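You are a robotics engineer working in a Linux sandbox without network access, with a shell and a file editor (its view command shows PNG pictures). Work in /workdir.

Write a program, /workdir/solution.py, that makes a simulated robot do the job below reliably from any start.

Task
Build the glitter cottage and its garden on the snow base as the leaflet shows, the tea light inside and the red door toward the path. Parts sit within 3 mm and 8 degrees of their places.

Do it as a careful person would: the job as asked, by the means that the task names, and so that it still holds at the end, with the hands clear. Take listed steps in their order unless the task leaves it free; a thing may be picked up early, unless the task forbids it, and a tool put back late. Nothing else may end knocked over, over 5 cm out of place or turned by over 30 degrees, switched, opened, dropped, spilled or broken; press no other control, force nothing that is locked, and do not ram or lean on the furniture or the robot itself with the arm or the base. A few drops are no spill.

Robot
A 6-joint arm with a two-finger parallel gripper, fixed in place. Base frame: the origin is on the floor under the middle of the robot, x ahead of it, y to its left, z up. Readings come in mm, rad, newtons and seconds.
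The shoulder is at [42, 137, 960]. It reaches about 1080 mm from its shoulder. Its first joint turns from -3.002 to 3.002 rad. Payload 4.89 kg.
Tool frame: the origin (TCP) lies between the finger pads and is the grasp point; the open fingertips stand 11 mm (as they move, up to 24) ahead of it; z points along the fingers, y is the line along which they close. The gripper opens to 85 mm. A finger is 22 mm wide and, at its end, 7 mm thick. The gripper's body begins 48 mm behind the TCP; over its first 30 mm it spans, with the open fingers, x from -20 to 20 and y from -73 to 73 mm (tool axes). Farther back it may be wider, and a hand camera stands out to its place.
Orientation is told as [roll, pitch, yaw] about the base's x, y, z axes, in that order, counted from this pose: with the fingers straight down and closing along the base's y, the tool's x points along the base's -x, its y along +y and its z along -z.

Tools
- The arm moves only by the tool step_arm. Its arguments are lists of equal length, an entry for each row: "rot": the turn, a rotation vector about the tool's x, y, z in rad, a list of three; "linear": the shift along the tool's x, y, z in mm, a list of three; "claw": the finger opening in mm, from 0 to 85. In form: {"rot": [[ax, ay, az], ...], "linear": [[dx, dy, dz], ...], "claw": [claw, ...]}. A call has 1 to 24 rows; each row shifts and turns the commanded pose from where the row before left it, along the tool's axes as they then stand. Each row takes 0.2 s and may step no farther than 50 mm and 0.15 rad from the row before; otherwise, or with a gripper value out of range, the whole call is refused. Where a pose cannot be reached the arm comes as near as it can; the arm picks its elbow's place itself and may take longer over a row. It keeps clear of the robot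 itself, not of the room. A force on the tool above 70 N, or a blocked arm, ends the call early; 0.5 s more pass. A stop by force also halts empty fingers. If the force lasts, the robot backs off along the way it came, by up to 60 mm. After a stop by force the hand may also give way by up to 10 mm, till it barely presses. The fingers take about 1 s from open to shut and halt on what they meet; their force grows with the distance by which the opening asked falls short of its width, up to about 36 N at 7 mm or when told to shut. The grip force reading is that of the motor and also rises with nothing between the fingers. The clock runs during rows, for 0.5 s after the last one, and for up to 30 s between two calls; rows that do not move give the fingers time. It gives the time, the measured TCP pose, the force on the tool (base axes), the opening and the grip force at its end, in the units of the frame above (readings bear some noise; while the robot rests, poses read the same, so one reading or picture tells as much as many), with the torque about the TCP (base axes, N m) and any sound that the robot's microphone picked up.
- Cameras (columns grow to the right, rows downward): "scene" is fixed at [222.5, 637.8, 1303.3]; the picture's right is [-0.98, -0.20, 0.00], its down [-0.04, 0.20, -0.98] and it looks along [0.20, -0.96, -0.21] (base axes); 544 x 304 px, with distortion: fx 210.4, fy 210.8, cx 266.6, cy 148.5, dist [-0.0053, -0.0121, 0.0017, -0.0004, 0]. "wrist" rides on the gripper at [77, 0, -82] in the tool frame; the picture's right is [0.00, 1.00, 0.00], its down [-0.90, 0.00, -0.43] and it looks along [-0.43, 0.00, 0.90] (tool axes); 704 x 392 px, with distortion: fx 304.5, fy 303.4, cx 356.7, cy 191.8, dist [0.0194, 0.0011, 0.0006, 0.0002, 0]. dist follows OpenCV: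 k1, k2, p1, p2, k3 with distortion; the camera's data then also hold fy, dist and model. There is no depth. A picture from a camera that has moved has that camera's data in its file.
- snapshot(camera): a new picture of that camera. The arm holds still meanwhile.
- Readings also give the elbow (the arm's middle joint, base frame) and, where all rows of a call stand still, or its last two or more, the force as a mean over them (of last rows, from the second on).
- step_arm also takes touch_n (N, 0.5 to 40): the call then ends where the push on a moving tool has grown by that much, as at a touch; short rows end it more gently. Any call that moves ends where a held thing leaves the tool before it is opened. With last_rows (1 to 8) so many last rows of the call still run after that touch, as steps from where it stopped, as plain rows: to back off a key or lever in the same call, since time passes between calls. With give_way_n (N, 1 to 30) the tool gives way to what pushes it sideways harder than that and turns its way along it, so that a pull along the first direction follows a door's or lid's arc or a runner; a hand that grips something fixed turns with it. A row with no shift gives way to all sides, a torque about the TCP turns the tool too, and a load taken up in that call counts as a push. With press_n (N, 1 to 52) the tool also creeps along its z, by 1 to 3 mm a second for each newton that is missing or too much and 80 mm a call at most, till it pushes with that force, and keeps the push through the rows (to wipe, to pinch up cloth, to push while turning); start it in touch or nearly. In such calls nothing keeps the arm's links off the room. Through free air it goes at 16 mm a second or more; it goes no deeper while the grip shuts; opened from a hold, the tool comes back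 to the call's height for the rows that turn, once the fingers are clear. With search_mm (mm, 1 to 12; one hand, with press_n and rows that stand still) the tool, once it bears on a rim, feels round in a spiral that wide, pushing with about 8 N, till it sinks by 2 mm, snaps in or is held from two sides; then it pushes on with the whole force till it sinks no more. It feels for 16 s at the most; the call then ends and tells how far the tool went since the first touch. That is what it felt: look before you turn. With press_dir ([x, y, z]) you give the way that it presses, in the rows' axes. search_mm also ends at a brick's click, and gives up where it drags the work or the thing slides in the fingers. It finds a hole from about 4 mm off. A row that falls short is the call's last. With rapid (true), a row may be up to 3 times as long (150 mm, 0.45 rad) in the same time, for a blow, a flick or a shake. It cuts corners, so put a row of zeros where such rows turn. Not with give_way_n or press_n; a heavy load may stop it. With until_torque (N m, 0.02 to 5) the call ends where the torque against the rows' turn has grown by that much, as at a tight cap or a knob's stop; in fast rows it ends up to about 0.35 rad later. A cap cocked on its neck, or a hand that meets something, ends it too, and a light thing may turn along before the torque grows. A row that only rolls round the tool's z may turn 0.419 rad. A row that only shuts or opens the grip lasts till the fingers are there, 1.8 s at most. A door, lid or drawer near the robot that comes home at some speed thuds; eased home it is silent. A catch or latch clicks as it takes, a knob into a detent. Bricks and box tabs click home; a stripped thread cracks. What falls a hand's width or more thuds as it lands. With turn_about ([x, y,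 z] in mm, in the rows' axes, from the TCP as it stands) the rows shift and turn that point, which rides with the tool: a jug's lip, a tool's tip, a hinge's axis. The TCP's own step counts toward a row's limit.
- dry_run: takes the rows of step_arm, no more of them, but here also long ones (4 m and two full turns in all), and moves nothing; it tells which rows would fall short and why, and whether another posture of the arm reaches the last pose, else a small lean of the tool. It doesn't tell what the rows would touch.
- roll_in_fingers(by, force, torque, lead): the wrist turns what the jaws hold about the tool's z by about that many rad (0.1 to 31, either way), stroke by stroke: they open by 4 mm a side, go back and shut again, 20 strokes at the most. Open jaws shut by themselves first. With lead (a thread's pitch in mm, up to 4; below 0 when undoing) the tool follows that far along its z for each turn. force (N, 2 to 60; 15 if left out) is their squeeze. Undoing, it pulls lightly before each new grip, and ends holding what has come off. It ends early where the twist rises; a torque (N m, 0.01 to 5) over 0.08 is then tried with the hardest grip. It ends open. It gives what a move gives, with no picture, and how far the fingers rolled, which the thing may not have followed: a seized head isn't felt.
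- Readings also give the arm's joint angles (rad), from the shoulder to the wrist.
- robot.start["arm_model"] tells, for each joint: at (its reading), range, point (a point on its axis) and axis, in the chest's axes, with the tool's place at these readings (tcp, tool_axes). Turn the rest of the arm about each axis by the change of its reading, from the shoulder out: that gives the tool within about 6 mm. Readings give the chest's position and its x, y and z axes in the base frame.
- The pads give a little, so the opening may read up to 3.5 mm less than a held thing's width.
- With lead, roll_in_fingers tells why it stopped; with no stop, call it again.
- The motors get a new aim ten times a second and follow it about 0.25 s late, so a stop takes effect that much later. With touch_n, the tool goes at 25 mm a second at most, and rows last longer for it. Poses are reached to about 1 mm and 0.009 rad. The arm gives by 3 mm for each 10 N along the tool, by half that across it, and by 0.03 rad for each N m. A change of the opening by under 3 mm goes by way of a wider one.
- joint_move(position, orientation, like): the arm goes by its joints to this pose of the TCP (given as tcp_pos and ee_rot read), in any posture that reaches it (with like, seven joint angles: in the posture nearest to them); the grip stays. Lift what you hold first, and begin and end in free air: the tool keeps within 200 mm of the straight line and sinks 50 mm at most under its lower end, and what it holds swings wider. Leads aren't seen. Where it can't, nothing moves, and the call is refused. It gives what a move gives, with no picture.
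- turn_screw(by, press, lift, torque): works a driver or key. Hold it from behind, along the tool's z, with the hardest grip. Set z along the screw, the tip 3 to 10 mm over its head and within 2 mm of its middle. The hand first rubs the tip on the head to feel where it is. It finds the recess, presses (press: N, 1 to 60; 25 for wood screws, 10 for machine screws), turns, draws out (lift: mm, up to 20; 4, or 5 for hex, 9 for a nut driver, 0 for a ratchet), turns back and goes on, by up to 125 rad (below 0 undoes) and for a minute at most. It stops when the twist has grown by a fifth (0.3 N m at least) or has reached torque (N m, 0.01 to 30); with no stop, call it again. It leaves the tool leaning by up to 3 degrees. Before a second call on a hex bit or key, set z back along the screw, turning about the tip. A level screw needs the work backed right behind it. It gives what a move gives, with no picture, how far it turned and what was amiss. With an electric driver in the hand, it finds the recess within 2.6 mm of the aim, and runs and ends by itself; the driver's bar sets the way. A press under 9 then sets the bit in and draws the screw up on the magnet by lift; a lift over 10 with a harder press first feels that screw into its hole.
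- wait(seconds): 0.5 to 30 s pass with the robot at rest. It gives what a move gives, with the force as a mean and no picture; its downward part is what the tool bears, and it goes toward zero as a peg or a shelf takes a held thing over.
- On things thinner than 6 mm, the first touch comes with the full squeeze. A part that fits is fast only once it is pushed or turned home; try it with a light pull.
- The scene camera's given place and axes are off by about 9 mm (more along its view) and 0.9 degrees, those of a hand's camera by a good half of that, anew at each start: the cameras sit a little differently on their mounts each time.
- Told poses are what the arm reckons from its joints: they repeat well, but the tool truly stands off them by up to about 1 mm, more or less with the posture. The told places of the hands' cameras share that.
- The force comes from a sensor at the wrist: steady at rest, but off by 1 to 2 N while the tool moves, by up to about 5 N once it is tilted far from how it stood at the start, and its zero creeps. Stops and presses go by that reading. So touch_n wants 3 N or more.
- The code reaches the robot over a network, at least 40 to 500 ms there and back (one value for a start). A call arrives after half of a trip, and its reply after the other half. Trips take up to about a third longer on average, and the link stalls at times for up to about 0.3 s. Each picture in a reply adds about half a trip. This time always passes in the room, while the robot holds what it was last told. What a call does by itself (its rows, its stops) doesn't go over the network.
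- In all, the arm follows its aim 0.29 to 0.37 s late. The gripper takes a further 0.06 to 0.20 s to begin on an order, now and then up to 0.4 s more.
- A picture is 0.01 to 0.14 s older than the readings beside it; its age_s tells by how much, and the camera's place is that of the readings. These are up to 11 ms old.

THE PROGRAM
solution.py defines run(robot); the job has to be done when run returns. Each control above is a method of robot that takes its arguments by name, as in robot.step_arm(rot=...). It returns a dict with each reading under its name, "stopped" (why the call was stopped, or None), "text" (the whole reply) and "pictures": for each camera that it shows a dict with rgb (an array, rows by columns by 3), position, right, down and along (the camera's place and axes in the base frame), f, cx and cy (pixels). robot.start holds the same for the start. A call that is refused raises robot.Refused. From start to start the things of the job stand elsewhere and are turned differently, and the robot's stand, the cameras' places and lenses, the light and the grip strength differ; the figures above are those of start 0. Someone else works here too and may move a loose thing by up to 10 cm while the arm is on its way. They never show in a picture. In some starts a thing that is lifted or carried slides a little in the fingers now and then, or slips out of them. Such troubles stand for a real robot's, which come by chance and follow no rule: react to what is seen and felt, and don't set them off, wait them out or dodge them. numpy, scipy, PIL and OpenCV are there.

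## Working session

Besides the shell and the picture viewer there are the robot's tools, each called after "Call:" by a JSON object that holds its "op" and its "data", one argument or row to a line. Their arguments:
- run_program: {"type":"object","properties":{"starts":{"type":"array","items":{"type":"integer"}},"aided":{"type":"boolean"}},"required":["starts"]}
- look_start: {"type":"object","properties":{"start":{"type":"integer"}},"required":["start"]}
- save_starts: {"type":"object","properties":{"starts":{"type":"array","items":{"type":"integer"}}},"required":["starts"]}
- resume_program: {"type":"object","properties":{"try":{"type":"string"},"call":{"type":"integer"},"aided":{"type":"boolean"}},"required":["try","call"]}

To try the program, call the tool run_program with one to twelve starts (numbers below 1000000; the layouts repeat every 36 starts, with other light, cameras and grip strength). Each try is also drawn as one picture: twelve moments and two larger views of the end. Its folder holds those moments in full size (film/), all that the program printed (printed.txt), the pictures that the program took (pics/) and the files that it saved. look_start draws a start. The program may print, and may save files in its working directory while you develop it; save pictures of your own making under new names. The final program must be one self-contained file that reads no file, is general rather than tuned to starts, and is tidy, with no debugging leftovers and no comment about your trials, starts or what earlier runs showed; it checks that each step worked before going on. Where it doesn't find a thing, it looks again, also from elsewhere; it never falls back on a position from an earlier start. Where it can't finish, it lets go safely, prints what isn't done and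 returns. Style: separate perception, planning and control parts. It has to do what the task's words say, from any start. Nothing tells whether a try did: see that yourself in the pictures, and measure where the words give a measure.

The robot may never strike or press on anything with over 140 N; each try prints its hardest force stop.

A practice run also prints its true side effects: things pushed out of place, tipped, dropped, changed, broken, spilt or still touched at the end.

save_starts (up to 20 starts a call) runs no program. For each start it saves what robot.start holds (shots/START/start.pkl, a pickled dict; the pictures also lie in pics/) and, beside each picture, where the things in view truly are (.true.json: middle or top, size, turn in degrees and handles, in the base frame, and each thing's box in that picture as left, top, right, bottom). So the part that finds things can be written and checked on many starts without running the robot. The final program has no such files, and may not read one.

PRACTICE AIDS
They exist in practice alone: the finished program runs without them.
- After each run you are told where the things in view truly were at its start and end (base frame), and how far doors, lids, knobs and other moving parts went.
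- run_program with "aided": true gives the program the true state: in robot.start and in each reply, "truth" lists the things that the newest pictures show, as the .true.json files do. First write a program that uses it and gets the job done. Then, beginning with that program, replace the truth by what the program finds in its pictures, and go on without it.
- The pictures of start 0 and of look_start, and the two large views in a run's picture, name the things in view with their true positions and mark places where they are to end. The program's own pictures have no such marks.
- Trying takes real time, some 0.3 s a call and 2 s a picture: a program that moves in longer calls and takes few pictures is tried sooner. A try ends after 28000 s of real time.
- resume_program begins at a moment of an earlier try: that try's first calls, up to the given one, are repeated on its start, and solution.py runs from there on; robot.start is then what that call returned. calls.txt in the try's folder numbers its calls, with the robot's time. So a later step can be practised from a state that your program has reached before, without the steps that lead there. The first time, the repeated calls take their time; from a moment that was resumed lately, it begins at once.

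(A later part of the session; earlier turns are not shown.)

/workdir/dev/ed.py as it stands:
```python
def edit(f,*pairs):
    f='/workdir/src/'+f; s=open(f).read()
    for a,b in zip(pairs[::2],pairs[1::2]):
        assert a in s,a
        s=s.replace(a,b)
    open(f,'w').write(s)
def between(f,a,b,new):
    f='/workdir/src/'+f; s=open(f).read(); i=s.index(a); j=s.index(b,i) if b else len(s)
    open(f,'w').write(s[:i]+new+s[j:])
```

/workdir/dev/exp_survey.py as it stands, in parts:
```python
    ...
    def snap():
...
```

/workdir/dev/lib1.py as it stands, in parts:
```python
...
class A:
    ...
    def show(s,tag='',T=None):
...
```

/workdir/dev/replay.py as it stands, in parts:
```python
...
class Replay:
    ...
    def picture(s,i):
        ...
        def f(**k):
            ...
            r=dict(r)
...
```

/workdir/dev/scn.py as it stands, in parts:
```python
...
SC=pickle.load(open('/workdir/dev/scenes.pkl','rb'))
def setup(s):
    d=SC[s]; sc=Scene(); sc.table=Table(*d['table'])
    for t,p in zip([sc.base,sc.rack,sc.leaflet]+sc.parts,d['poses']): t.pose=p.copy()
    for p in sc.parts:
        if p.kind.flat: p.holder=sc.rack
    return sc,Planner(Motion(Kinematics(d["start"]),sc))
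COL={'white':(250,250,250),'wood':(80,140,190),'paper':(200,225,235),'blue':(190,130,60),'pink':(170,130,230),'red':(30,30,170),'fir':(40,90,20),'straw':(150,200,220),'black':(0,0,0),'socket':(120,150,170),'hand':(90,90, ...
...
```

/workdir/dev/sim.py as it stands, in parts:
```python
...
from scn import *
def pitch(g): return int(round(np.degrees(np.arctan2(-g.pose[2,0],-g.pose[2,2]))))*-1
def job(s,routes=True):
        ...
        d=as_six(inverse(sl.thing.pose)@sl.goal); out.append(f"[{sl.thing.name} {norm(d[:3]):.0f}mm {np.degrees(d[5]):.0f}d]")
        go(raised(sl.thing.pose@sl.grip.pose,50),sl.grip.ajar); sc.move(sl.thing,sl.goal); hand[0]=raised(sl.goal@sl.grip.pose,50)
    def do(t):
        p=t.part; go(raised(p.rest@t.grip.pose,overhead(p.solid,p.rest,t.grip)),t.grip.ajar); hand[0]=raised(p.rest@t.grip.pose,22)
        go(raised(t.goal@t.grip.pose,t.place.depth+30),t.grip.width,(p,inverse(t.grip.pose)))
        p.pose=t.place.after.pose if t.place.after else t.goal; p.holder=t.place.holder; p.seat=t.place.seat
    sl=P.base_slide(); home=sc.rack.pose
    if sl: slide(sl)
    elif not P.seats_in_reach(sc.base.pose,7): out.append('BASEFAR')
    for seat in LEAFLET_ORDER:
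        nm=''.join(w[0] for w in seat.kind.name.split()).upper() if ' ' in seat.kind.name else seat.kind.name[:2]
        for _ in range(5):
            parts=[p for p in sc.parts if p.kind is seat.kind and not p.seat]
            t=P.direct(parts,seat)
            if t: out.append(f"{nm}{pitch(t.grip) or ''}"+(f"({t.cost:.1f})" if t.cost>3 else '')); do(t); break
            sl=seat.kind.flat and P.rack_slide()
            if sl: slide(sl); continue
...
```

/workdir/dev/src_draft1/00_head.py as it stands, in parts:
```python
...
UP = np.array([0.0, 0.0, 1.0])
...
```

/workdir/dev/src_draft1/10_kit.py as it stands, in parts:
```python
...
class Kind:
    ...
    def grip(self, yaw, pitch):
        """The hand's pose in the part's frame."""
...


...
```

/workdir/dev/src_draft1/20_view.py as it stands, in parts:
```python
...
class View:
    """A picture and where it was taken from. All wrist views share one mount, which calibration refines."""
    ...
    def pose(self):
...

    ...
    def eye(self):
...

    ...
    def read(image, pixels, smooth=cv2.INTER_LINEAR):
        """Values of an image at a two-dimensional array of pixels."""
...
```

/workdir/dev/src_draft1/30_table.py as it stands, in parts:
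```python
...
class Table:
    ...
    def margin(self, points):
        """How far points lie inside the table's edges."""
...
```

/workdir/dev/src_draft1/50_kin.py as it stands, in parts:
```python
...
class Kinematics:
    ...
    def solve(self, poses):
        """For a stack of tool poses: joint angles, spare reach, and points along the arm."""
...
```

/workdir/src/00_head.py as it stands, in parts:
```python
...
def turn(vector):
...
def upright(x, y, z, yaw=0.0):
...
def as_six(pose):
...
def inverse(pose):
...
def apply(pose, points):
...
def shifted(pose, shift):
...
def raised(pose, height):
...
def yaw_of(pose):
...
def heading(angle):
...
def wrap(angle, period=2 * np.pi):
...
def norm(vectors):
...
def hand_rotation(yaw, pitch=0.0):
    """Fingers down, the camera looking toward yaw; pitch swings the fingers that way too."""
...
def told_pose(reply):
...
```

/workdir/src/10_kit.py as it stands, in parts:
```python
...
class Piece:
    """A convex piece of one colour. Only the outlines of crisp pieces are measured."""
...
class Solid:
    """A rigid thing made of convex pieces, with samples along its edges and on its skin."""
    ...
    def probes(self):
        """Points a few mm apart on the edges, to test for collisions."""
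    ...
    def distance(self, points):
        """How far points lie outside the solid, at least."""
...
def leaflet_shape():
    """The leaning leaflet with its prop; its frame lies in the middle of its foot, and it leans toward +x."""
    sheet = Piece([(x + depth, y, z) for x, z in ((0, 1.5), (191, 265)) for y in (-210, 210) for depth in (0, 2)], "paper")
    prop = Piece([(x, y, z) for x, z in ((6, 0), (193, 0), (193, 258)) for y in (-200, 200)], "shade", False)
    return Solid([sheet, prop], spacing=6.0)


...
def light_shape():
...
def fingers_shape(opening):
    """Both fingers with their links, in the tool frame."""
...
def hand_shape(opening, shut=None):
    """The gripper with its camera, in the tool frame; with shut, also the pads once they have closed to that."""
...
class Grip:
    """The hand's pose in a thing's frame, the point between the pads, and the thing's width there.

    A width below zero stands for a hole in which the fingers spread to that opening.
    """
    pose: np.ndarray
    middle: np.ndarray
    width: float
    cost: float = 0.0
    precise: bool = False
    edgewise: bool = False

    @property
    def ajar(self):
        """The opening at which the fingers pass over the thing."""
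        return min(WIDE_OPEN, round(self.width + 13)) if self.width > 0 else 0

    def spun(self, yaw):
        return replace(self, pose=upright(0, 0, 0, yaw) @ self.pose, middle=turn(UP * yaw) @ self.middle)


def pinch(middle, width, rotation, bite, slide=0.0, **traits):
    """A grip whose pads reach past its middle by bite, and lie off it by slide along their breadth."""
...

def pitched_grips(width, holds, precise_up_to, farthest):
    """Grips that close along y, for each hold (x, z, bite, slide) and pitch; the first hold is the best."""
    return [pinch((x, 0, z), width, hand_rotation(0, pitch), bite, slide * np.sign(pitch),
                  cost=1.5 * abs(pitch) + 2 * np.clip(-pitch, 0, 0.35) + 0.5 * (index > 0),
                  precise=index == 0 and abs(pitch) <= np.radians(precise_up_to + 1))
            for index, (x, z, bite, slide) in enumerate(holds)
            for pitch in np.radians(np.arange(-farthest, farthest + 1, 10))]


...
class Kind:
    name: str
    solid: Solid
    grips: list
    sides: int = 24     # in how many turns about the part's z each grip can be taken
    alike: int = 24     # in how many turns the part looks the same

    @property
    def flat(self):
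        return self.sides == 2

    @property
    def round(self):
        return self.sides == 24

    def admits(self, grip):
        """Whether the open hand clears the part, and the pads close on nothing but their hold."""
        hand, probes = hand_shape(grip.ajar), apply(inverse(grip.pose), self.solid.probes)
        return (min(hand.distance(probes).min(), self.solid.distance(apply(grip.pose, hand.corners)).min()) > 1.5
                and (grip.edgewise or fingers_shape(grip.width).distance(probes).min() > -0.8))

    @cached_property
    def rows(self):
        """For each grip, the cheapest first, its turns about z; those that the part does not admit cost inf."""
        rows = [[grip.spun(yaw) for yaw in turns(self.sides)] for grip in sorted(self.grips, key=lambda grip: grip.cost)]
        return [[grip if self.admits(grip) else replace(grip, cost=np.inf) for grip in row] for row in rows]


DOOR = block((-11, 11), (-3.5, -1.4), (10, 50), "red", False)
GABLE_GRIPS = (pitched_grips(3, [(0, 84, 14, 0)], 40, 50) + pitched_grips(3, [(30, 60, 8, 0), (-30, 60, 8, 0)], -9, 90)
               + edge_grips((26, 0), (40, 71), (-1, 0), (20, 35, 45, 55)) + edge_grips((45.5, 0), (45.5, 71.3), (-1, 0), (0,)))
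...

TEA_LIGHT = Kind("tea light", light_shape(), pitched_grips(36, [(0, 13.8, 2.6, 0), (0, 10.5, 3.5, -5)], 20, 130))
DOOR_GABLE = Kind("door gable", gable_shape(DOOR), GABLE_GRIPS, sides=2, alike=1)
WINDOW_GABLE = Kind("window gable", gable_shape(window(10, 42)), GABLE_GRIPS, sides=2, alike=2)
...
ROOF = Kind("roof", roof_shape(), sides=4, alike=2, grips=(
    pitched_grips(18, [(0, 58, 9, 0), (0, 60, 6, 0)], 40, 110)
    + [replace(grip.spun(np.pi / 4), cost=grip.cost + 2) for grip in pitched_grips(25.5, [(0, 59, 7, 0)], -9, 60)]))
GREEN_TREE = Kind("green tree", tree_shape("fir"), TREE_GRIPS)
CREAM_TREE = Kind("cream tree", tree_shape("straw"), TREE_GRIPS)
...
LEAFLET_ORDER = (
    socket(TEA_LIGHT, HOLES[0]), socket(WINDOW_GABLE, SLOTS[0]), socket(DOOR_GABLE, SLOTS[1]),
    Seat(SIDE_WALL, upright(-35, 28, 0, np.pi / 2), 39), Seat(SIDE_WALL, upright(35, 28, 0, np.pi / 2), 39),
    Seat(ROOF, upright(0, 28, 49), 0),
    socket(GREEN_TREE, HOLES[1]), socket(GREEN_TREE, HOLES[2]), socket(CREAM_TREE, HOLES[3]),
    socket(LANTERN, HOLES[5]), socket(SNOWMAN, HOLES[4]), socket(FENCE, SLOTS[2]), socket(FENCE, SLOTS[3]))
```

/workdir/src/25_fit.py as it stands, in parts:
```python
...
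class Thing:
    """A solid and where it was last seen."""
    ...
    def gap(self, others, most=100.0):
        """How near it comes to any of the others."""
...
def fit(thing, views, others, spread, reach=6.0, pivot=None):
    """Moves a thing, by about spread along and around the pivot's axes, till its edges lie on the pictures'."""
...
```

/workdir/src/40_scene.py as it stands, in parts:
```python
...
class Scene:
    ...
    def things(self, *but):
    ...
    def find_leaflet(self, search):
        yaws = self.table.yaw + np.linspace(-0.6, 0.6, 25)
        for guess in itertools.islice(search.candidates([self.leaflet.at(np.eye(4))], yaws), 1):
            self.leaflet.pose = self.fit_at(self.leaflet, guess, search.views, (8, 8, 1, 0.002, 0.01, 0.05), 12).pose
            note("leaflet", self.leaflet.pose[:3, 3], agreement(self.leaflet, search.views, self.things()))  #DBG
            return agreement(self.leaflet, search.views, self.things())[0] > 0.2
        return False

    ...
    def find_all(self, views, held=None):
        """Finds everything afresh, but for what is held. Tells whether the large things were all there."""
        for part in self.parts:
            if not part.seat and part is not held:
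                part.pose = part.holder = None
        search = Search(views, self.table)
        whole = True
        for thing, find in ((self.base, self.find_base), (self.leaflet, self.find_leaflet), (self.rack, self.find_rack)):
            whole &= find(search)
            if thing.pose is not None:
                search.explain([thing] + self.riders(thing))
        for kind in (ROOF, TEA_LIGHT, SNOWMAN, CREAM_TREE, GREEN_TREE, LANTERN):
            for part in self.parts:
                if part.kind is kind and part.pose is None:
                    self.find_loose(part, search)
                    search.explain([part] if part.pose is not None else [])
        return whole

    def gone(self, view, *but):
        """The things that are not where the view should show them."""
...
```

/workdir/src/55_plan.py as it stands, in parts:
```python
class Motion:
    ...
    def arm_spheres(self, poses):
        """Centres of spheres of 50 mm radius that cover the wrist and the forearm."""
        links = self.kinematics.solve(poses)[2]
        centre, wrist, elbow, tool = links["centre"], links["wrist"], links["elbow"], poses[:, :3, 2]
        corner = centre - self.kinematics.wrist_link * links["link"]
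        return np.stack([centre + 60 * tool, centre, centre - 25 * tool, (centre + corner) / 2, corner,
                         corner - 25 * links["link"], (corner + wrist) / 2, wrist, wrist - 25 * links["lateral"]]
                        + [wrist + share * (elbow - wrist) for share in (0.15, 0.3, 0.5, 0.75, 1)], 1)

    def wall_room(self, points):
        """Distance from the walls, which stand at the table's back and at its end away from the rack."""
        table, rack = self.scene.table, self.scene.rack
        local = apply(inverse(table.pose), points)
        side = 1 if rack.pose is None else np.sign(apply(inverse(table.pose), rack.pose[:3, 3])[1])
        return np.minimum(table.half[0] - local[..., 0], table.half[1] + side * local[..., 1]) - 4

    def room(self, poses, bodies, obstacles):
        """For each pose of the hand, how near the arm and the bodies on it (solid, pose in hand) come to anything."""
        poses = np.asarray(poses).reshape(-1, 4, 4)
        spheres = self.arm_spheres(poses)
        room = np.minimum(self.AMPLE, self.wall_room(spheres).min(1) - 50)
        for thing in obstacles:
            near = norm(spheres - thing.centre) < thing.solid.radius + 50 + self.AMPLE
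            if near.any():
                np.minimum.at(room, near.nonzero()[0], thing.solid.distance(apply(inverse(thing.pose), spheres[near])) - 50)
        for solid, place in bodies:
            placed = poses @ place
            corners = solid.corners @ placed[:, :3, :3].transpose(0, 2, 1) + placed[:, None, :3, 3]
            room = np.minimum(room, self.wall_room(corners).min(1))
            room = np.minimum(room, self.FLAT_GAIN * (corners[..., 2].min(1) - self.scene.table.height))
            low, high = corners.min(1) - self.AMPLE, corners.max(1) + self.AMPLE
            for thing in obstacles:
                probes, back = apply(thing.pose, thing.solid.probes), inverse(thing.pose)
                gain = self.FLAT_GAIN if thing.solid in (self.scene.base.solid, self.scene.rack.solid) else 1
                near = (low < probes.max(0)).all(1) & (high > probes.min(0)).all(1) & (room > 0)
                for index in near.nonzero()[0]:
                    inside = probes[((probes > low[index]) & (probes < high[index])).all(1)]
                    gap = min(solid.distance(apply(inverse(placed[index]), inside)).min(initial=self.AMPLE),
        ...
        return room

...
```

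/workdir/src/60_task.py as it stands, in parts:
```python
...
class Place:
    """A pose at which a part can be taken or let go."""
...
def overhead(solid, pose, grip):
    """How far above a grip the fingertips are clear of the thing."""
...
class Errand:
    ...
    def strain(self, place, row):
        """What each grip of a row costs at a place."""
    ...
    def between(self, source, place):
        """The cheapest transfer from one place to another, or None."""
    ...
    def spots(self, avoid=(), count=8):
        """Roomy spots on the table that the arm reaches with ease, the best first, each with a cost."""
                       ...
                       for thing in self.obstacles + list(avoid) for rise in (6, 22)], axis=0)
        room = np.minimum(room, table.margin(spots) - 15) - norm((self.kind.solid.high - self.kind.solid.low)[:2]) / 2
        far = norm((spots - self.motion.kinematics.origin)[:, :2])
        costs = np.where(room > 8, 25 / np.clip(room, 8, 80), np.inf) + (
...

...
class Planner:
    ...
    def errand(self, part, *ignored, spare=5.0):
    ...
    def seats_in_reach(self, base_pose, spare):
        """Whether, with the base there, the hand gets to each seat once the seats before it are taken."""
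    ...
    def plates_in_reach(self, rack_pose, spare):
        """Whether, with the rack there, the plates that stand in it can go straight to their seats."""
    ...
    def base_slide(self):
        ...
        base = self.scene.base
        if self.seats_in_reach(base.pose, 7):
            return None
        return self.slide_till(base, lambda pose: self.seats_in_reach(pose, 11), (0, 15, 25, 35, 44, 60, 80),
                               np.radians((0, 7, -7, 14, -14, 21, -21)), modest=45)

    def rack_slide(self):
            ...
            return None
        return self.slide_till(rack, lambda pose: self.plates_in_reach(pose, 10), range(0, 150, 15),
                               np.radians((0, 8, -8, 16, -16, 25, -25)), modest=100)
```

```bash
cd /workdir/dev && sed -i 's/return int(round(np.degrees(np.arctan2(-g.pose\[2,0\],-g.pose\[2,2\]))))\*-1/return int(round(np.degrees(np.arctan2(-g.pose[2,0],-g.pose[2,2]))))/' sim.py && cat > t11.py <<'EOF'
from sim import *
def why(s,kind,n=8,pose=None,prep=None):
    sc,P=setup(s); M=P.motion; p=[p for p in sc.parts if p.kind is kind][0]; pose=p.rest if pose is None else pose(sc); print(s,kind.name,pose[:3,3],'wall',M.wall_room(pose[:3,3]).round()); L=[]
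    for row in kind.rows:
        H=np.array([pose@g.pose for g in row]); top=overhead(kind.solid,pose,row[0]); j,sp,_=M.kinematics.solve(np.array([raised(h,top) for h in H])); sp=np.minimum(sp,M.kinematics.solve(H)[1])
        for k in range(len(row)):
            if sp[k]>0 and np.isfinite(row[k].cost) and abs(j[k,5])<2.9:
                B=[(hand_shape(row[0].ajar,round(row[0].width)),np.eye(4))]; free=M.room(H[k],B,[])[0]; R={t.name:round(M.room(H[k],B,[t])[0]) for t in sc.things(p)}
                L.append((-min(sp[k]/2,*R.values()),pitch(row[0]),k,'spare %.0f roll %.2f swing %.2f armwall %.0f free %.0f'%(sp[k],j[k,5],j[k,4],M.wall_room(M.arm_spheres(H[k:k+1])).min()-50,free),{a:b for a,b in R.items() if b<min(free-1,10)}))
    for l in sorted(L,key=lambda l:l[0])[:n]: print('  ',*l[1:])
    return sc,P,p
if __name__=='__main__':
    why(17,TEA_LIGHT); why(18,CREAM_TREE); why(15,WINDOW_GABLE,4); why(15,WINDOW_GABLE,4,lambda sc:sc.base.pose@LEAFLET_ORDER[1].pose); sc,P,p=why(16,ROOF,4); print(list(P.errand(p).spots()))
EOF
python t11.py
```

```text
17 tea light [1095.73 -238.86  749.04] wall 106.0
   40 23 spare 7 roll -0.08 swing 1.50 armwall -20 free -20 {}
   50 22 spare 13 roll 0.14 swing 1.73 armwall 26 free -21 {}
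   50 23 spare 23 roll -0.07 swing 1.48 armwall -15 free -21 {}
   40 23 spare 3 roll -0.08 swing 1.50 armwall -21 free -21 {}
   50 22 spare 9 roll 0.14 swing 1.73 armwall 25 free -22 {}
   50 23 spare 19 roll -0.07 swing 1.48 armwall -16 free -22 {}
   40 0 spare 5 roll -0.33 swing 1.31 armwall -56 free -56 {}
   40 0 spare 1 roll -0.33 swing 1.31 armwall -56 free -56 {}
18 cream tree [ 861.56 -336.71  749.66] wall 7.0
   40 18 spare 104 roll 1.11 swing 2.21 armwall 14 free -0 {}
   -50 6 spare 106 roll -2.06 swing 2.38 armwall 40 free -0 {}
   50 18 spare 105 roll 1.07 swing 2.38 armwall 35 free -5 {}
   -50 6 spare 105 roll -2.07 swing 2.38 armwall 35 free -5 {}
   -60 5 spare 56 roll -1.62 swing 2.62 armwall 54 free -5 {}
   40 18 spare 103 roll 1.10 swing 2.21 armwall 10 free -6 {}
   40 17 spare 62 roll 1.45 swing 2.27 armwall 8 free -6 {}
   40 19 spare 141 roll 0.78 swing 2.10 armwall 10 free -6 {}
15 window gable [978.68 217.42 754.74] wall 224.0
   50 1 spare 1 roll -1.76 swing 0.71 armwall 175 free 25 {}
   -50 0 spare 1 roll 1.38 swing 0.71 armwall 175 free 25 {}
   -50 0 spare 1 roll 1.32 swing 0.72 armwall 175 free 25 {}
   50 1 spare 1 roll -1.82 swing 0.72 armwall 175 free 25 {}
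15 window gable [961.45  31.12 753.78] wall 242.0
   -30 1 spare 10 roll -1.63 swing 2.09 armwall 195 free 25 {}
   30 0 spare 10 roll 1.51 swing 2.09 armwall 195 free 25 {}
   -20 1 spare 10 roll -1.67 swing 1.92 armwall 194 free 25 {}
   20 0 spare 10 roll 1.47 swing 1.92 armwall 194 free 25 {}
16 roof [1034.17 -307.74  748.59] wall 88.0
   60 2 spare 71 roll 0.01 swing 1.58 armwall 10 free 10 {}
   50 2 spare 65 roll 0.01 swing 1.58 armwall 5 free 5 {}
   40 2 spare 45 roll 0.01 swing 1.58 armwall -4 free -4 {}
   40 2 spare 47 roll 0.01 swing 1.58 armwall -4 free -4 {}
[]
```

```bash
cd /workdir/dev && python - <<'EOF'
from ed import *
edit('10_kit.py','sides: int = 24 ','sides: int = 36 ','alike: int = 24 ','alike: int = 36 ','self.sides == 24','self.sides > 4',
'precise_up_to, farthest):','precise_up_to, farthest, step=10):','farthest + 1, 10)','farthest + 1, step)',
'(0, 10.5, 3.5, -5)], 20, 130)','(0, 10.5, 3.5, -5)], 15, 130, 5)',
'(0, 60, 6, 0)], 40, 110)','(0, 60, 6, 0)], 60, 110)','[(0, 59, 7, 0)], -9, 60)','[(0, 59, 7, 0)], 50, 60)')
edit('60_task.py','''        room = np.minimum(room, table.margin(spots) - 15) - norm((self.kind.solid.high - self.kind.solid.low)[:2]) / 2
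''','''        room = np.minimum(room - norm((self.kind.solid.high - self.kind.solid.low)[:2]) / 2, 1.5 * (table.margin(spots) - 50))
''','self.seats_in_reach(base.pose, 7)','self.seats_in_reach(base.pose, 10)','self.seats_in_reach(pose, 11)','self.seats_in_reach(pose, 13)','self.plates_in_reach(pose, 10)','self.plates_in_reach(pose, 9)')
between('55_plan.py','    def wall_room','    def room','''    def wall_room(self, points):
        return self.scene.table.wall_room(points)

''')
edit('30_table.py','''    pose: np.ndarray
    half: np.ndarray
''','''    pose: np.ndarray
    half: np.ndarray
    walled_side: float = -1.0
    wall_gaps: np.ndarray = field(default_factory=lambda: np.full(2, -4.0))
''')
open('/workdir/src/30_table.py','a').write('''
    def overhang(self, points):
        """How far points lie beyond the table's back and beyond its end at the wall."""
        return apply(inverse(self.pose), points)[..., :2] * [1, self.walled_side] - self.half

    def wall_room(self, points):
        return (self.wall_gaps - self.overhang(points)).min(-1)

    def learn_walls(self, rack, things):
        """The rack stands at the open end, and the walls are no nearer than the things show."""
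        self.walled_side = -np.sign(apply(inverse(self.pose), rack.centre)[1])
        farthest = self.overhang(np.vstack([thing.corners for thing in things])).max(0)
        self.wall_gaps = np.clip(farthest + 2, self.wall_gaps, 8)
''')
edit('40_scene.py','''        return whole

''','''        if self.rack.pose is not None:
            self.table.learn_walls(self.rack, self.things(self.leaflet, held))
        return whole

''')
s=open('scn.py').read().replace("    return sc,Planner","    sc.table.learn_walls(sc.rack,sc.things(sc.leaflet))\n    return sc,Planner"); open('scn.py','w').write(s)
s=open('sim.py').read().replace("seats_in_reach(sc.base.pose,7)","seats_in_reach(sc.base.pose,10)"); open('sim.py','w').write(s)
EOF
export OMP_NUM_THREADS=1; (timeout 550 python sim.py $(seq 0 2 35) >/tmp/a & timeout 550 python sim.py $(seq 1 2 35) >/tmp/b ; wait); cat /tmp/a /tmp/b | sort -n | sed 's/fe([0-9.]*)/fe/g' | grep -E 'FAIL|LOOP|ASIDE|ROUTE|FAR|LEFT|base|\([5-9]|\([0-9][0-9]'
```

```text
6 16s <clear green tree True> [snow base 44mm -14d] TL [rack 45mm -16d] WG30 DG10 [back] SW SW10(3.3) ro10 GT30(3.1) GT30(3.1) <stage40 2.9> CT10 la20 sn30(3.1) fe fe
7 2s TL WG DG SW SW ro20 GT30 GT20(5.2) CT10 la10 sn fe fe
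8 7s [snow base 25mm -0d] <stage-25 3.4> TL [rack 0mm -8d] WG40 [back] DG30 SW SW ro30(4.8) GT GT10 CT10(4.1) la10 sn fe fe
15 4s [snow base 15mm 0d] TL [rack 15mm 0d] WG40 [back] DG SW SW ro20 GT10 GT10 CT10 la10 <stage30 1.9> sn fe fe
16 5s [snow base 25mm 7d] TL10 [rack 0mm -25d] WG-40 DG20 [back] SW SW10(3.1) <stage50T 8.0> ro50(4.7) GT10 GT-30(3.5) CT10 la10 sn fe fe
17 4s FAIL-TL [rack 0mm -8d] WG40 [back] DG10 SW SW ro20 GT10 GT10 CT20 la10 sn fe fe
24 10s [snow base 25mm -0d] TL [rack 0mm -25d] WG40 DG30 [back] SW <stage30 1.7> SW ro40 GT20 <stage40 4.0> GT10 CT30 <stage10 1.6> la sn10 fe fe
28 5s [snow base 15mm -0d] <stage35 2.8> TL WG30 DG10 SW SW ro20 GT10 GT10 CT10 la20 sn10 fe fe
```

```bash
cd /workdir/dev && python - <<'EOF'
from t11 import *
sc,P,p=why(17,TEA_LIGHT,6); M=P.motion; K=M.kinematics; print(K.upper_arm,K.forearm,K.wrist_link,K.tool_length,K.side_offset,K.origin)
for row in TEA_LIGHT.rows:
    if abs(pitch(row[0])) in (40,45,50,55) and row[0].middle[2]<12:
        H=np.array([p.pose@g.pose for g in row]); j,sp,_=K.solve(H); sp2=K.solve(np.array([raised(h,45) for h in H]))[1]
        print(pitch(row[0]),[(int(sp[k]),int(sp2[k]),round(j[k,5],2),int(M.wall_room(M.arm_spheres(H[k:k+1])).min()-50)) for k in range(36) if sp[k]>0 and M.wall_room(M.arm_spheres(H[k:k+1])).min()>40])
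EOF
```

```text
17 tea light [1095.73 -238.86  749.04] wall 106.0
   45 34 spare 15 roll -0.00 swing 1.57 armwall -4 free -4 {}
   45 33 spare 3 roll 0.15 swing 1.72 armwall 19 free 13 {'leaflet': -5, 'roof': 9, 'snowman': 7}
   45 34 spare 11 roll -0.00 swing 1.57 armwall -5 free -5 {}
   45 33 spare 7 roll 0.15 swing 1.72 armwall 21 free 15 {'leaflet': -7, 'roof': 7, 'snowman': 8}
   40 34 spare 6 roll -0.00 swing 1.57 armwall -8 free -8 {}
   40 34 spare 1 roll -0.00 swing 1.57 armwall -9 free -9 {}
425.03448829766376 391.9292269722741 100.0517936459489 242.10166 134.02712182556806 [ 60.1   0.  960.2]
40 [(1, 3, np.float64(-0.0), -9)]
45 [(3, 6, np.float64(0.15), 19), (10, 13, np.float64(-0.0), -5)]
50 [(9, 13, np.float64(0.14), 24), (17, 21, np.float64(-0.0), -2)]
55 [(12, 18, np.float64(0.12), 29), (21, 27, np.float64(-0.0), 0)]
-40 [(1, 3, np.float64(3.14), -9)]
-45 [(3, 6, np.float64(-3.0), 19), (10, 13, np.float64(3.14), -5)]
-50 [(9, 13, np.float64(-3.01), 24), (17, 21, np.float64(3.14), -2)]
-55 [(12, 18, np.float64(-3.02), 29), (21, 27, np.float64(3.14), 0)]
```

```bash
cd /workdir/dev && python - <<'EOF'
from ed import *
edit('10_kit.py','''TEA_LIGHT = Kind("tea light", light_shape(), pitched_grips(36, [(0, 13.8, 2.6, 0), (0, 10.5, 3.5, -5)], 15, 130, 5))''',
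'''TEA_LIGHT = Kind("tea light", light_shape(), (
    pitched_grips(36, [(0, 13.8, 2.6, 0), (0, 10.5, 3.5, -5)], 15, 130, step=5)
    + pitched_grips(9.4, [(0, 23.5, 2.5, -8)], None, 60, step=5, cost=3)))''',
'''    + [replace(grip.spun(np.pi / 4), cost=grip.cost + 2) for grip in pitched_grips(25.5, [(0, 59, 7, 0)], 50, 60)]))''',
'''    + [grip.spun(np.pi / 4) for grip in pitched_grips(25.5, [(0, 59, 7, 0)], 50, 60, cost=2)]))''',
'farthest, step=10):','farthest, step=10, cost=0.0):','cost=1.5 * abs(pitch)','cost=cost + 1.5 * abs(pitch)',
'precise=index == 0 and abs(pitch) <= np.radians(precise_up_to + 1))','precise=index == 0 and precise_up_to is not None and abs(pitch) < np.radians(precise_up_to + 1))',
'8, 0)], -9, 90)','8, 0)], None, 90)')
EOF
python sim.py 17; python -c "
from t11 import *
why(17,TEA_LIGHT,4)"
```

```text
17 8s FAIL-TL [rack 0mm -8d] WG40 [back] DG10 SW SW ro20 GT10 GT10 CT20 la10 sn fe(3.9) fe
17 tea light [1095.73 -238.86  749.04] wall 106.0
   50 34 spare 19 roll -0.00 swing 1.57 armwall -2 free -2 {}
   45 33 spare 5 roll 0.15 swing 1.72 armwall 19 free 19 {'leaflet': -3}
   45 34 spare 15 roll -0.00 swing 1.57 armwall -4 free -4 {}
   50 33 spare 11 roll 0.14 swing 1.73 armwall 25 free 25 {'leaflet': -4, 'roof': 0, 'cream tree': 7, 'snowman': 0}
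```

```bash
cd /workdir/dev && python - <<'EOF'
from t11 import *
for s in range(0,36):
    sc,P=setup(s); L=[t for t in SC[s]['truth'] if 'leaflet' in t['name']][0]
    q=apply(inverse(sc.leaflet.pose),L['centre']); print(s,q.round(0),round(np.degrees(wrap(np.radians(L['yaw']+90)-yaw_of(sc.leaflet.pose))),1),np.round(sc.table.half),sc.table.overhang(np.array(L['centre']))[0].round(),end=' | ' if s%3<2 else '\n')
print(L)
sc,P=setup(17); p=sc.parts[0]
row=[r for r in TEA_LIGHT.rows if pitch(r[0])==45 and r[0].width<10][0]; H=p.pose@row[33].pose; S=hand_shape(row[0].ajar)
for i,pc in enumerate(S.pieces): print(i,sc.leaflet.solid.distance(apply(inverse(sc.leaflet.pose)@H,pc.corners)).min().round(),end='; ')
pr=apply(sc.leaflet.pose,sc.leaflet.solid.probes); d=S.distance(apply(inverse(H),pr)); print(d.min(),apply(inverse(H),pr[d.argmin()]),sc.leaflet.solid.probes[d.argmin()],apply(inverse(sc.leaflet.pose),p.centre),[t['centre'] for t in SC[17]['truth'] if 'tea' in t['name']])
EOF
```

```text
0 [103.   1. 125.] 0.0 [258. 366.] -95.0 | 1 [107.   1. 121.] -0.2 [261. 368.] -98.0 | 2 [108.   0. 121.] -0.4 [256. 366.] -91.0
3 [107.   0. 122.] 0.1 [256. 366.] -97.0 | 4 [104.   2. 125.] -0.0 [258. 366.] -93.0 | 5 [ 95.   6. 132.] -0.1 [256. 366.] -99.0
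6 [ 96.   5. 131.] -0.6 [265. 368.] -100.0 | 7 [106.  -1. 123.] -0.3 [262. 368.] -97.0 | 8 [108.   0. 119.] 0.0 [256. 366.] -95.0
9 [102.   2. 123.] 0.5 [260. 368.] -91.0 | 10 [ 98.   7. 130.] -0.2 [261. 367.] -92.0 | 11 [106.   1. 120.] -0.1 [258. 370.] -97.0
12 [103.   0. 125.] 0.4 [262. 368.] -90.0 | 13 [108.  -2. 120.] -0.4 [256. 368.] -99.0 | 14 [ 98.   8. 130.] -0.4 [259. 368.] -99.0
15 [ 95.   6. 132.] -0.3 [259. 368.] -99.0 | 16 [ 95.  10. 131.] 0.7 [263. 370.] -97.0 | 17 [109.  -1. 120.] -0.3 [258. 368.] -97.0
18 [ 96.   3. 131.] 0.5 [261. 367.] -95.0 | 19 [ 97.   9. 130.] 0.1 [264. 366.] -99.0 | 20 [108.   0. 119.] -0.1 [256. 366.] -97.0
21 [104.   2. 120.] 0.6 [258. 368.] -101.0 | 22 [ 94.   9. 131.] 0.4 [259. 370.] -99.0 | 23 [108.  -0. 118.] -0.2 [258. 366.] -101.0
24 [105.   0. 123.] -0.3 [263. 369.] -97.0 | 25 [ 94.   9. 131.] 0.5 [260. 370.] -99.0 | 26 [107.   2. 118.] 0.2 [260. 366.] -97.0
27 [103.   0. 127.] -0.7 [260. 368.] -96.0 | 28 [ 96.   7. 131.] -0.1 [260. 368.] -97.0 | 29 [101.   1. 127.] -0.2 [256. 366.] -95.0
30 [108.   1. 119.] 0.1 [258. 366.] -97.0 | 31 [107.   1. 121.] 0.0 [256. 368.] -97.0 | 32 [107.  -1. 123.] -0.5 [263. 369.] -94.0
33 [106.  -3. 125.] -0.8 [255. 367.] -87.0 | 34 [ 96.  10. 130.] 0.3 [261. 368.] -95.0 | 35 [108.   1. 119.] 0.1 [260. 366.] -97.0
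{'name': 'cottage leaflet', 'centre': [1109.0, -10.0, 883.0], 'size': [420.0, 193.0, 265.0], 'yaw': -90.0, 'tilt': 0, 'foot_top_z': [750.0, 1015.0]}
0 66.0; 1 39.0; 2 62.0; 3 25.0; 4 77.0; 5 -3.0; 6 36.0; 7 21.0; 8 10.0; 9 -1.0; 10 20.0; 11 47.0; 12 31.0; -3.1725502312283154 [  1.71  56.72 -70.98] [  66.77 -200.     83.85] [  83.62 -279.88    5.67] [[1095.0, -240.0, 767.0]]
```

```bash
cd /workdir/dev && cat > t12.py <<'EOF'
from scn import *
from replay import Replay
def shape(L,lean,W,z0):
    return Solid([Piece([(x+d,y,z) for x,z in ((0,z0),(L*np.cos(lean),z0+L*np.sin(lean))) for y in (-W/2,W/2) for d in (0,1.5)],'paper')],spacing=6)
for s in (16,17,19,30):
    R=Replay(('015' if s<24 else '016')+f'_start{s}'); sc,P=setup(s); D=SC[s]; vs=[]; b=None
    for i in R.snap[1:]:
        b=View(R.picture(i),told_pose(R.log[i-1][2]),D['mount'],85,b); vs.append(b)
    T=[t for t in D['truth'] if 'leaflet' in t['name']][0]; y=np.radians(T['yaw']+90); p0=upright(*(np.array(T['centre'])-96.5*heading(y))[:2],750,y)
    best=None
    for start in ([297,1.05,420,3],[310,1.0,420,2]):
        v=np.array(start,float); pose=p0
        for it in range(3):
            for k,st in enumerate((4,0,4,0)):
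                if not st: continue
                r=[]
                for d in (-st,0,st):
                    w=v.copy(); w[k]+=d/(it+1); f=fit(Thing('l',shape(*w),pose),vs,sc.things(sc.leaflet),(8,8,.01,.002,.1,.05),8 if it==0 else 3); r.append((f.support,w,f.pose))
                sup,v,pose=max(r,key=lambda a:a[0])
        q=as_six(inverse(p0)@pose); print(s,round(sup,2),v,'lean',np.degrees(v[1]-q[4]).round(1),q[:3],flush=True)
EOF
timeout 550 python t12.py
```

```text
16 0.78 [299.67   1.05 420.     3.  ] lean 60.7 [-0.49 -0.24  0.02]
16 0.67 [309.33   1.   420.     2.  ] lean 59.3 [0.09 0.11 0.01]
17 0.9 [301.     1.05 420.     3.  ] lean 60.2 [ 0.3   0.33 -0.01]
17 0.79 [304.67   1.   423.33   2.  ] lean 59.1 [0.97 1.28 0.  ]
19 1.0 [299.67   1.05 420.     3.  ] lean 60.3 [ 0.43 -0.4   0.03]
19 0.85 [308.   1. 422.   2.] lean 59.9 [ 1.06 -0.12  0.04]
30 0.86 [301.     1.05 422.     3.  ] lean 60.6 [1.91 0.43 0.02]
30 0.76 [302.67   1.   422.67   2.  ] lean 60.3 [2.48 0.62 0.02]
```

```bash
cd /workdir/dev && python - <<'EOF'
from ed import *
edit('10_kit.py','((0, 1.5), (191, 265)) for y in (-210, 210) for depth in (0, 2)]','((0, 3), (149, 263.5)) for y in (-210, 210) for depth in (0, 1.5)]','((6, 0), (193, 0), (193, 258))','((6, 0), (193, 0), (153, 258))')
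edit('40_scene.py','(8, 8, 1, 0.002, 0.01, 0.05)','(8, 8, 1, 0.002, 0.004, 0.05)')
edit('55_plan.py','wrist - 25 * links["lateral"]','wrist - 8 * links["lateral"]')
EOF
python - <<'EOF'
from scn import *
for s,D in SC.items():
    T=[t for t in D['truth'] if 'leaflet' in t['name']][0]; y=np.radians(T['yaw']+90); D['poses'][2]=upright(*(np.array(T['centre'])-96.5*heading(y))[:2],D['table'][0][2,3],y)
pickle.dump(SC,open('scenes.pkl','wb'))
EOF
export OMP_NUM_THREADS=1; (timeout 550 python sim.py $(seq 0 2 35) >/tmp/a & timeout 550 python sim.py $(seq 1 2 35) >/tmp/b ; wait); cat /tmp/a /tmp/b | sort -n | sed 's/fe([0-9.]*)/fe/g' | grep -E '^17|FAIL|LOOP|ASIDE|ROUTE|FAR|LEFT|base|\([5-9]|\([0-9][0-9]'; cat /tmp/a /tmp/b | wc -l
```

```text
6 18s <clear green tree True> [snow base 44mm -14d] TL [rack 45mm -16d] WG30 DG10 [back] SW SW10(3.3) ro GT30 GT30(3.1) CT30(3.5) la20 sn fe fe
8 8s [snow base 25mm -0d] <stage20 2.9> TL [rack 0mm -8d] WG40 [back] DG30 SW SW ro30(4.1) GT GT10 CT10(4.0) la10 sn10 fe fe
15 4s [snow base 15mm 0d] TL [rack 15mm 0d] WG40 [back] DG SW SW ro10 GT10 GT10 CT10 la10 <stage20 1.8> sn fe fe
16 5s [snow base 25mm 7d] TL10 [rack 0mm -25d] WG-40 DG20 [back] SW SW10(3.1) ro40(3.4) GT10 GT-30(3.7) CT10 la10 sn fe fe
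17 5s FAIL-TL [rack 0mm -8d] WG40 [back] DG10 SW SW ro10 GT10 GT10 CT20 la10 sn10 fe fe
24 9s [snow base 25mm -0d] TL [rack 0mm -25d] WG40 DG30 [back] SW <stage30 1.7> SW ro30 GT20 GT30 CT20 la sn10 fe fe
28 5s [snow base 15mm -0d] <stage30 2.7> TL WG30 DG10 SW SW ro20 GT10 GT10 CT10 la10 sn10 fe fe
29 3s TL WG20 DG SW SW ro30 GT10 GT10 CT30(5.1) la10 sn10 fe fe
36
```

```bash
cd /workdir/dev && python - <<'EOF'
from t11 import *
sc,P,p=why(17,TEA_LIGHT,6); M=P.motion
E=P.errand(p); here=Place(p.rest)
print([(pitch(r[0]),r[0].width,np.isfinite(E.strain(here,r)).sum()) for r in TEA_LIGHT.rows if np.isfinite(E.strain(here,r)).any()])
print([(q.name,round(q.gap([p]))) for q in sc.parts if not q.kind.flat])
EOF
```

```text
17 tea light [1095.73 -238.86  749.04] wall 106.0
   45 33 spare 5 roll 0.15 swing 1.72 armwall 35 free 25 {'leaflet': -2}
   45 34 spare 15 roll -0.00 swing 1.57 armwall 12 free 12 {'leaflet': -1, 'roof': -3, 'lantern': 4, 'snowman': 7}
   40 34 spare 1 roll -0.00 swing 1.57 armwall 7 free 7 {'leaflet': -2, 'roof': -3}
   40 34 spare 2 roll -0.00 swing 1.57 armwall 6 free 6 {'leaflet': -3, 'roof': 4}
   40 34 spare 6 roll -0.00 swing 1.57 armwall 8 free 8 {'leaflet': -1, 'roof': -4}
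   45 34 spare 12 roll -0.00 swing 1.57 armwall 10 free 10 {'leaflet': -4, 'roof': -3}
[]
[('tea light', 0), ('roof', 97), ('green tree', 100), ('green tree', 100), ('cream tree', 100), ('lantern', 100), ('snowman', 100)]
```

```bash
cd /workdir/dev && cat > t13.py <<'EOF'
from sim import *
sc,P=setup(17); M=P.motion; p=sc.parts[0]; rng=np.random.default_rng(0)
p.pose=upright(1095,-240,749.04); obs=[sc.leaflet]
for name,w,hold,bite,aj,N in (('body',36,10.5,3,46,40000),('body wide',36,10.5,3,64,40000),('flame',9.4,23.5,2,18,40000),('flame wide',9.4,23.5,2,36,40000)):
    X=np.c_[rng.uniform(-.8,.1,N),rng.uniform(.55,1,N),rng.uniform(-.6,.6,N)*(rng.random(N)<.6),rng.uniform(-9,9,N),rng.uniform(-1,1,N)*max(0,(aj-w)/2-4)]
    H=[]
    for yaw,pi,ro,sl,of in X:
        R=hand_rotation(yaw,pi)@turn(UP*ro); g=pinch((0,0,hold),w,R,bite,sl); H.append(p.pose@shifted(g.pose,R[:,1]*of))
    H=np.array(H); j,sp,_=M.kinematics.solve(H); ok=(sp>4)&(M.wall_room(M.arm_spheres(H)).min(1)>52); H,X,sp=H[ok],X[ok],sp[ok]
    B=[(hand_shape(aj),np.eye(4))]; r=np.minimum(M.room(H,B,obs),3*M.room(H,[(fingers_shape(aj),np.eye(4))],[p])); r2=M.room(H,B,sc.things(p)); q=np.minimum(r,sp)
    for flat in (True,False):
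        i=np.argmax(np.where((X[:,2]==0)==flat,q,-99)); print(name,'yaw %.0f pitch %.0f roll %.0f'%tuple(np.degrees(X[i,:3])),X[i,3:].round(),'spare %.0f room %.1f all %.1f'%(sp[i],r[i],r2[i]))
EOF
timeout 570 python t13.py
```

```text
body yaw -20 pitch 45 roll -0 [1. 1.] spare 16 room 0.1 all -2.7
body yaw -21 pitch 44 roll -9 [-4. -1.] spare 10 room 0.9 all -5.5
body wide yaw -20 pitch 45 roll -0 [3. 1.] spare 17 room 1.9 all -2.3
body wide yaw -20 pitch 47 roll -13 [-8.  0.] spare 13 room 4.0 all -4.7
flame yaw -24 pitch 43 roll -0 [-9.  0.] spare 7 room -0.0 all -0.0
flame yaw -25 pitch 54 roll -11 [-8. -0.] spare 20 room 0.8 all -15.5
flame wide yaw -18 pitch 49 roll 0 [-3. -7.] spare 23 room 1.1 all -7.1
flame wide yaw -21 pitch 52 roll 34 [-8. -9.] spare 27 room 9.5 all -15.1
```

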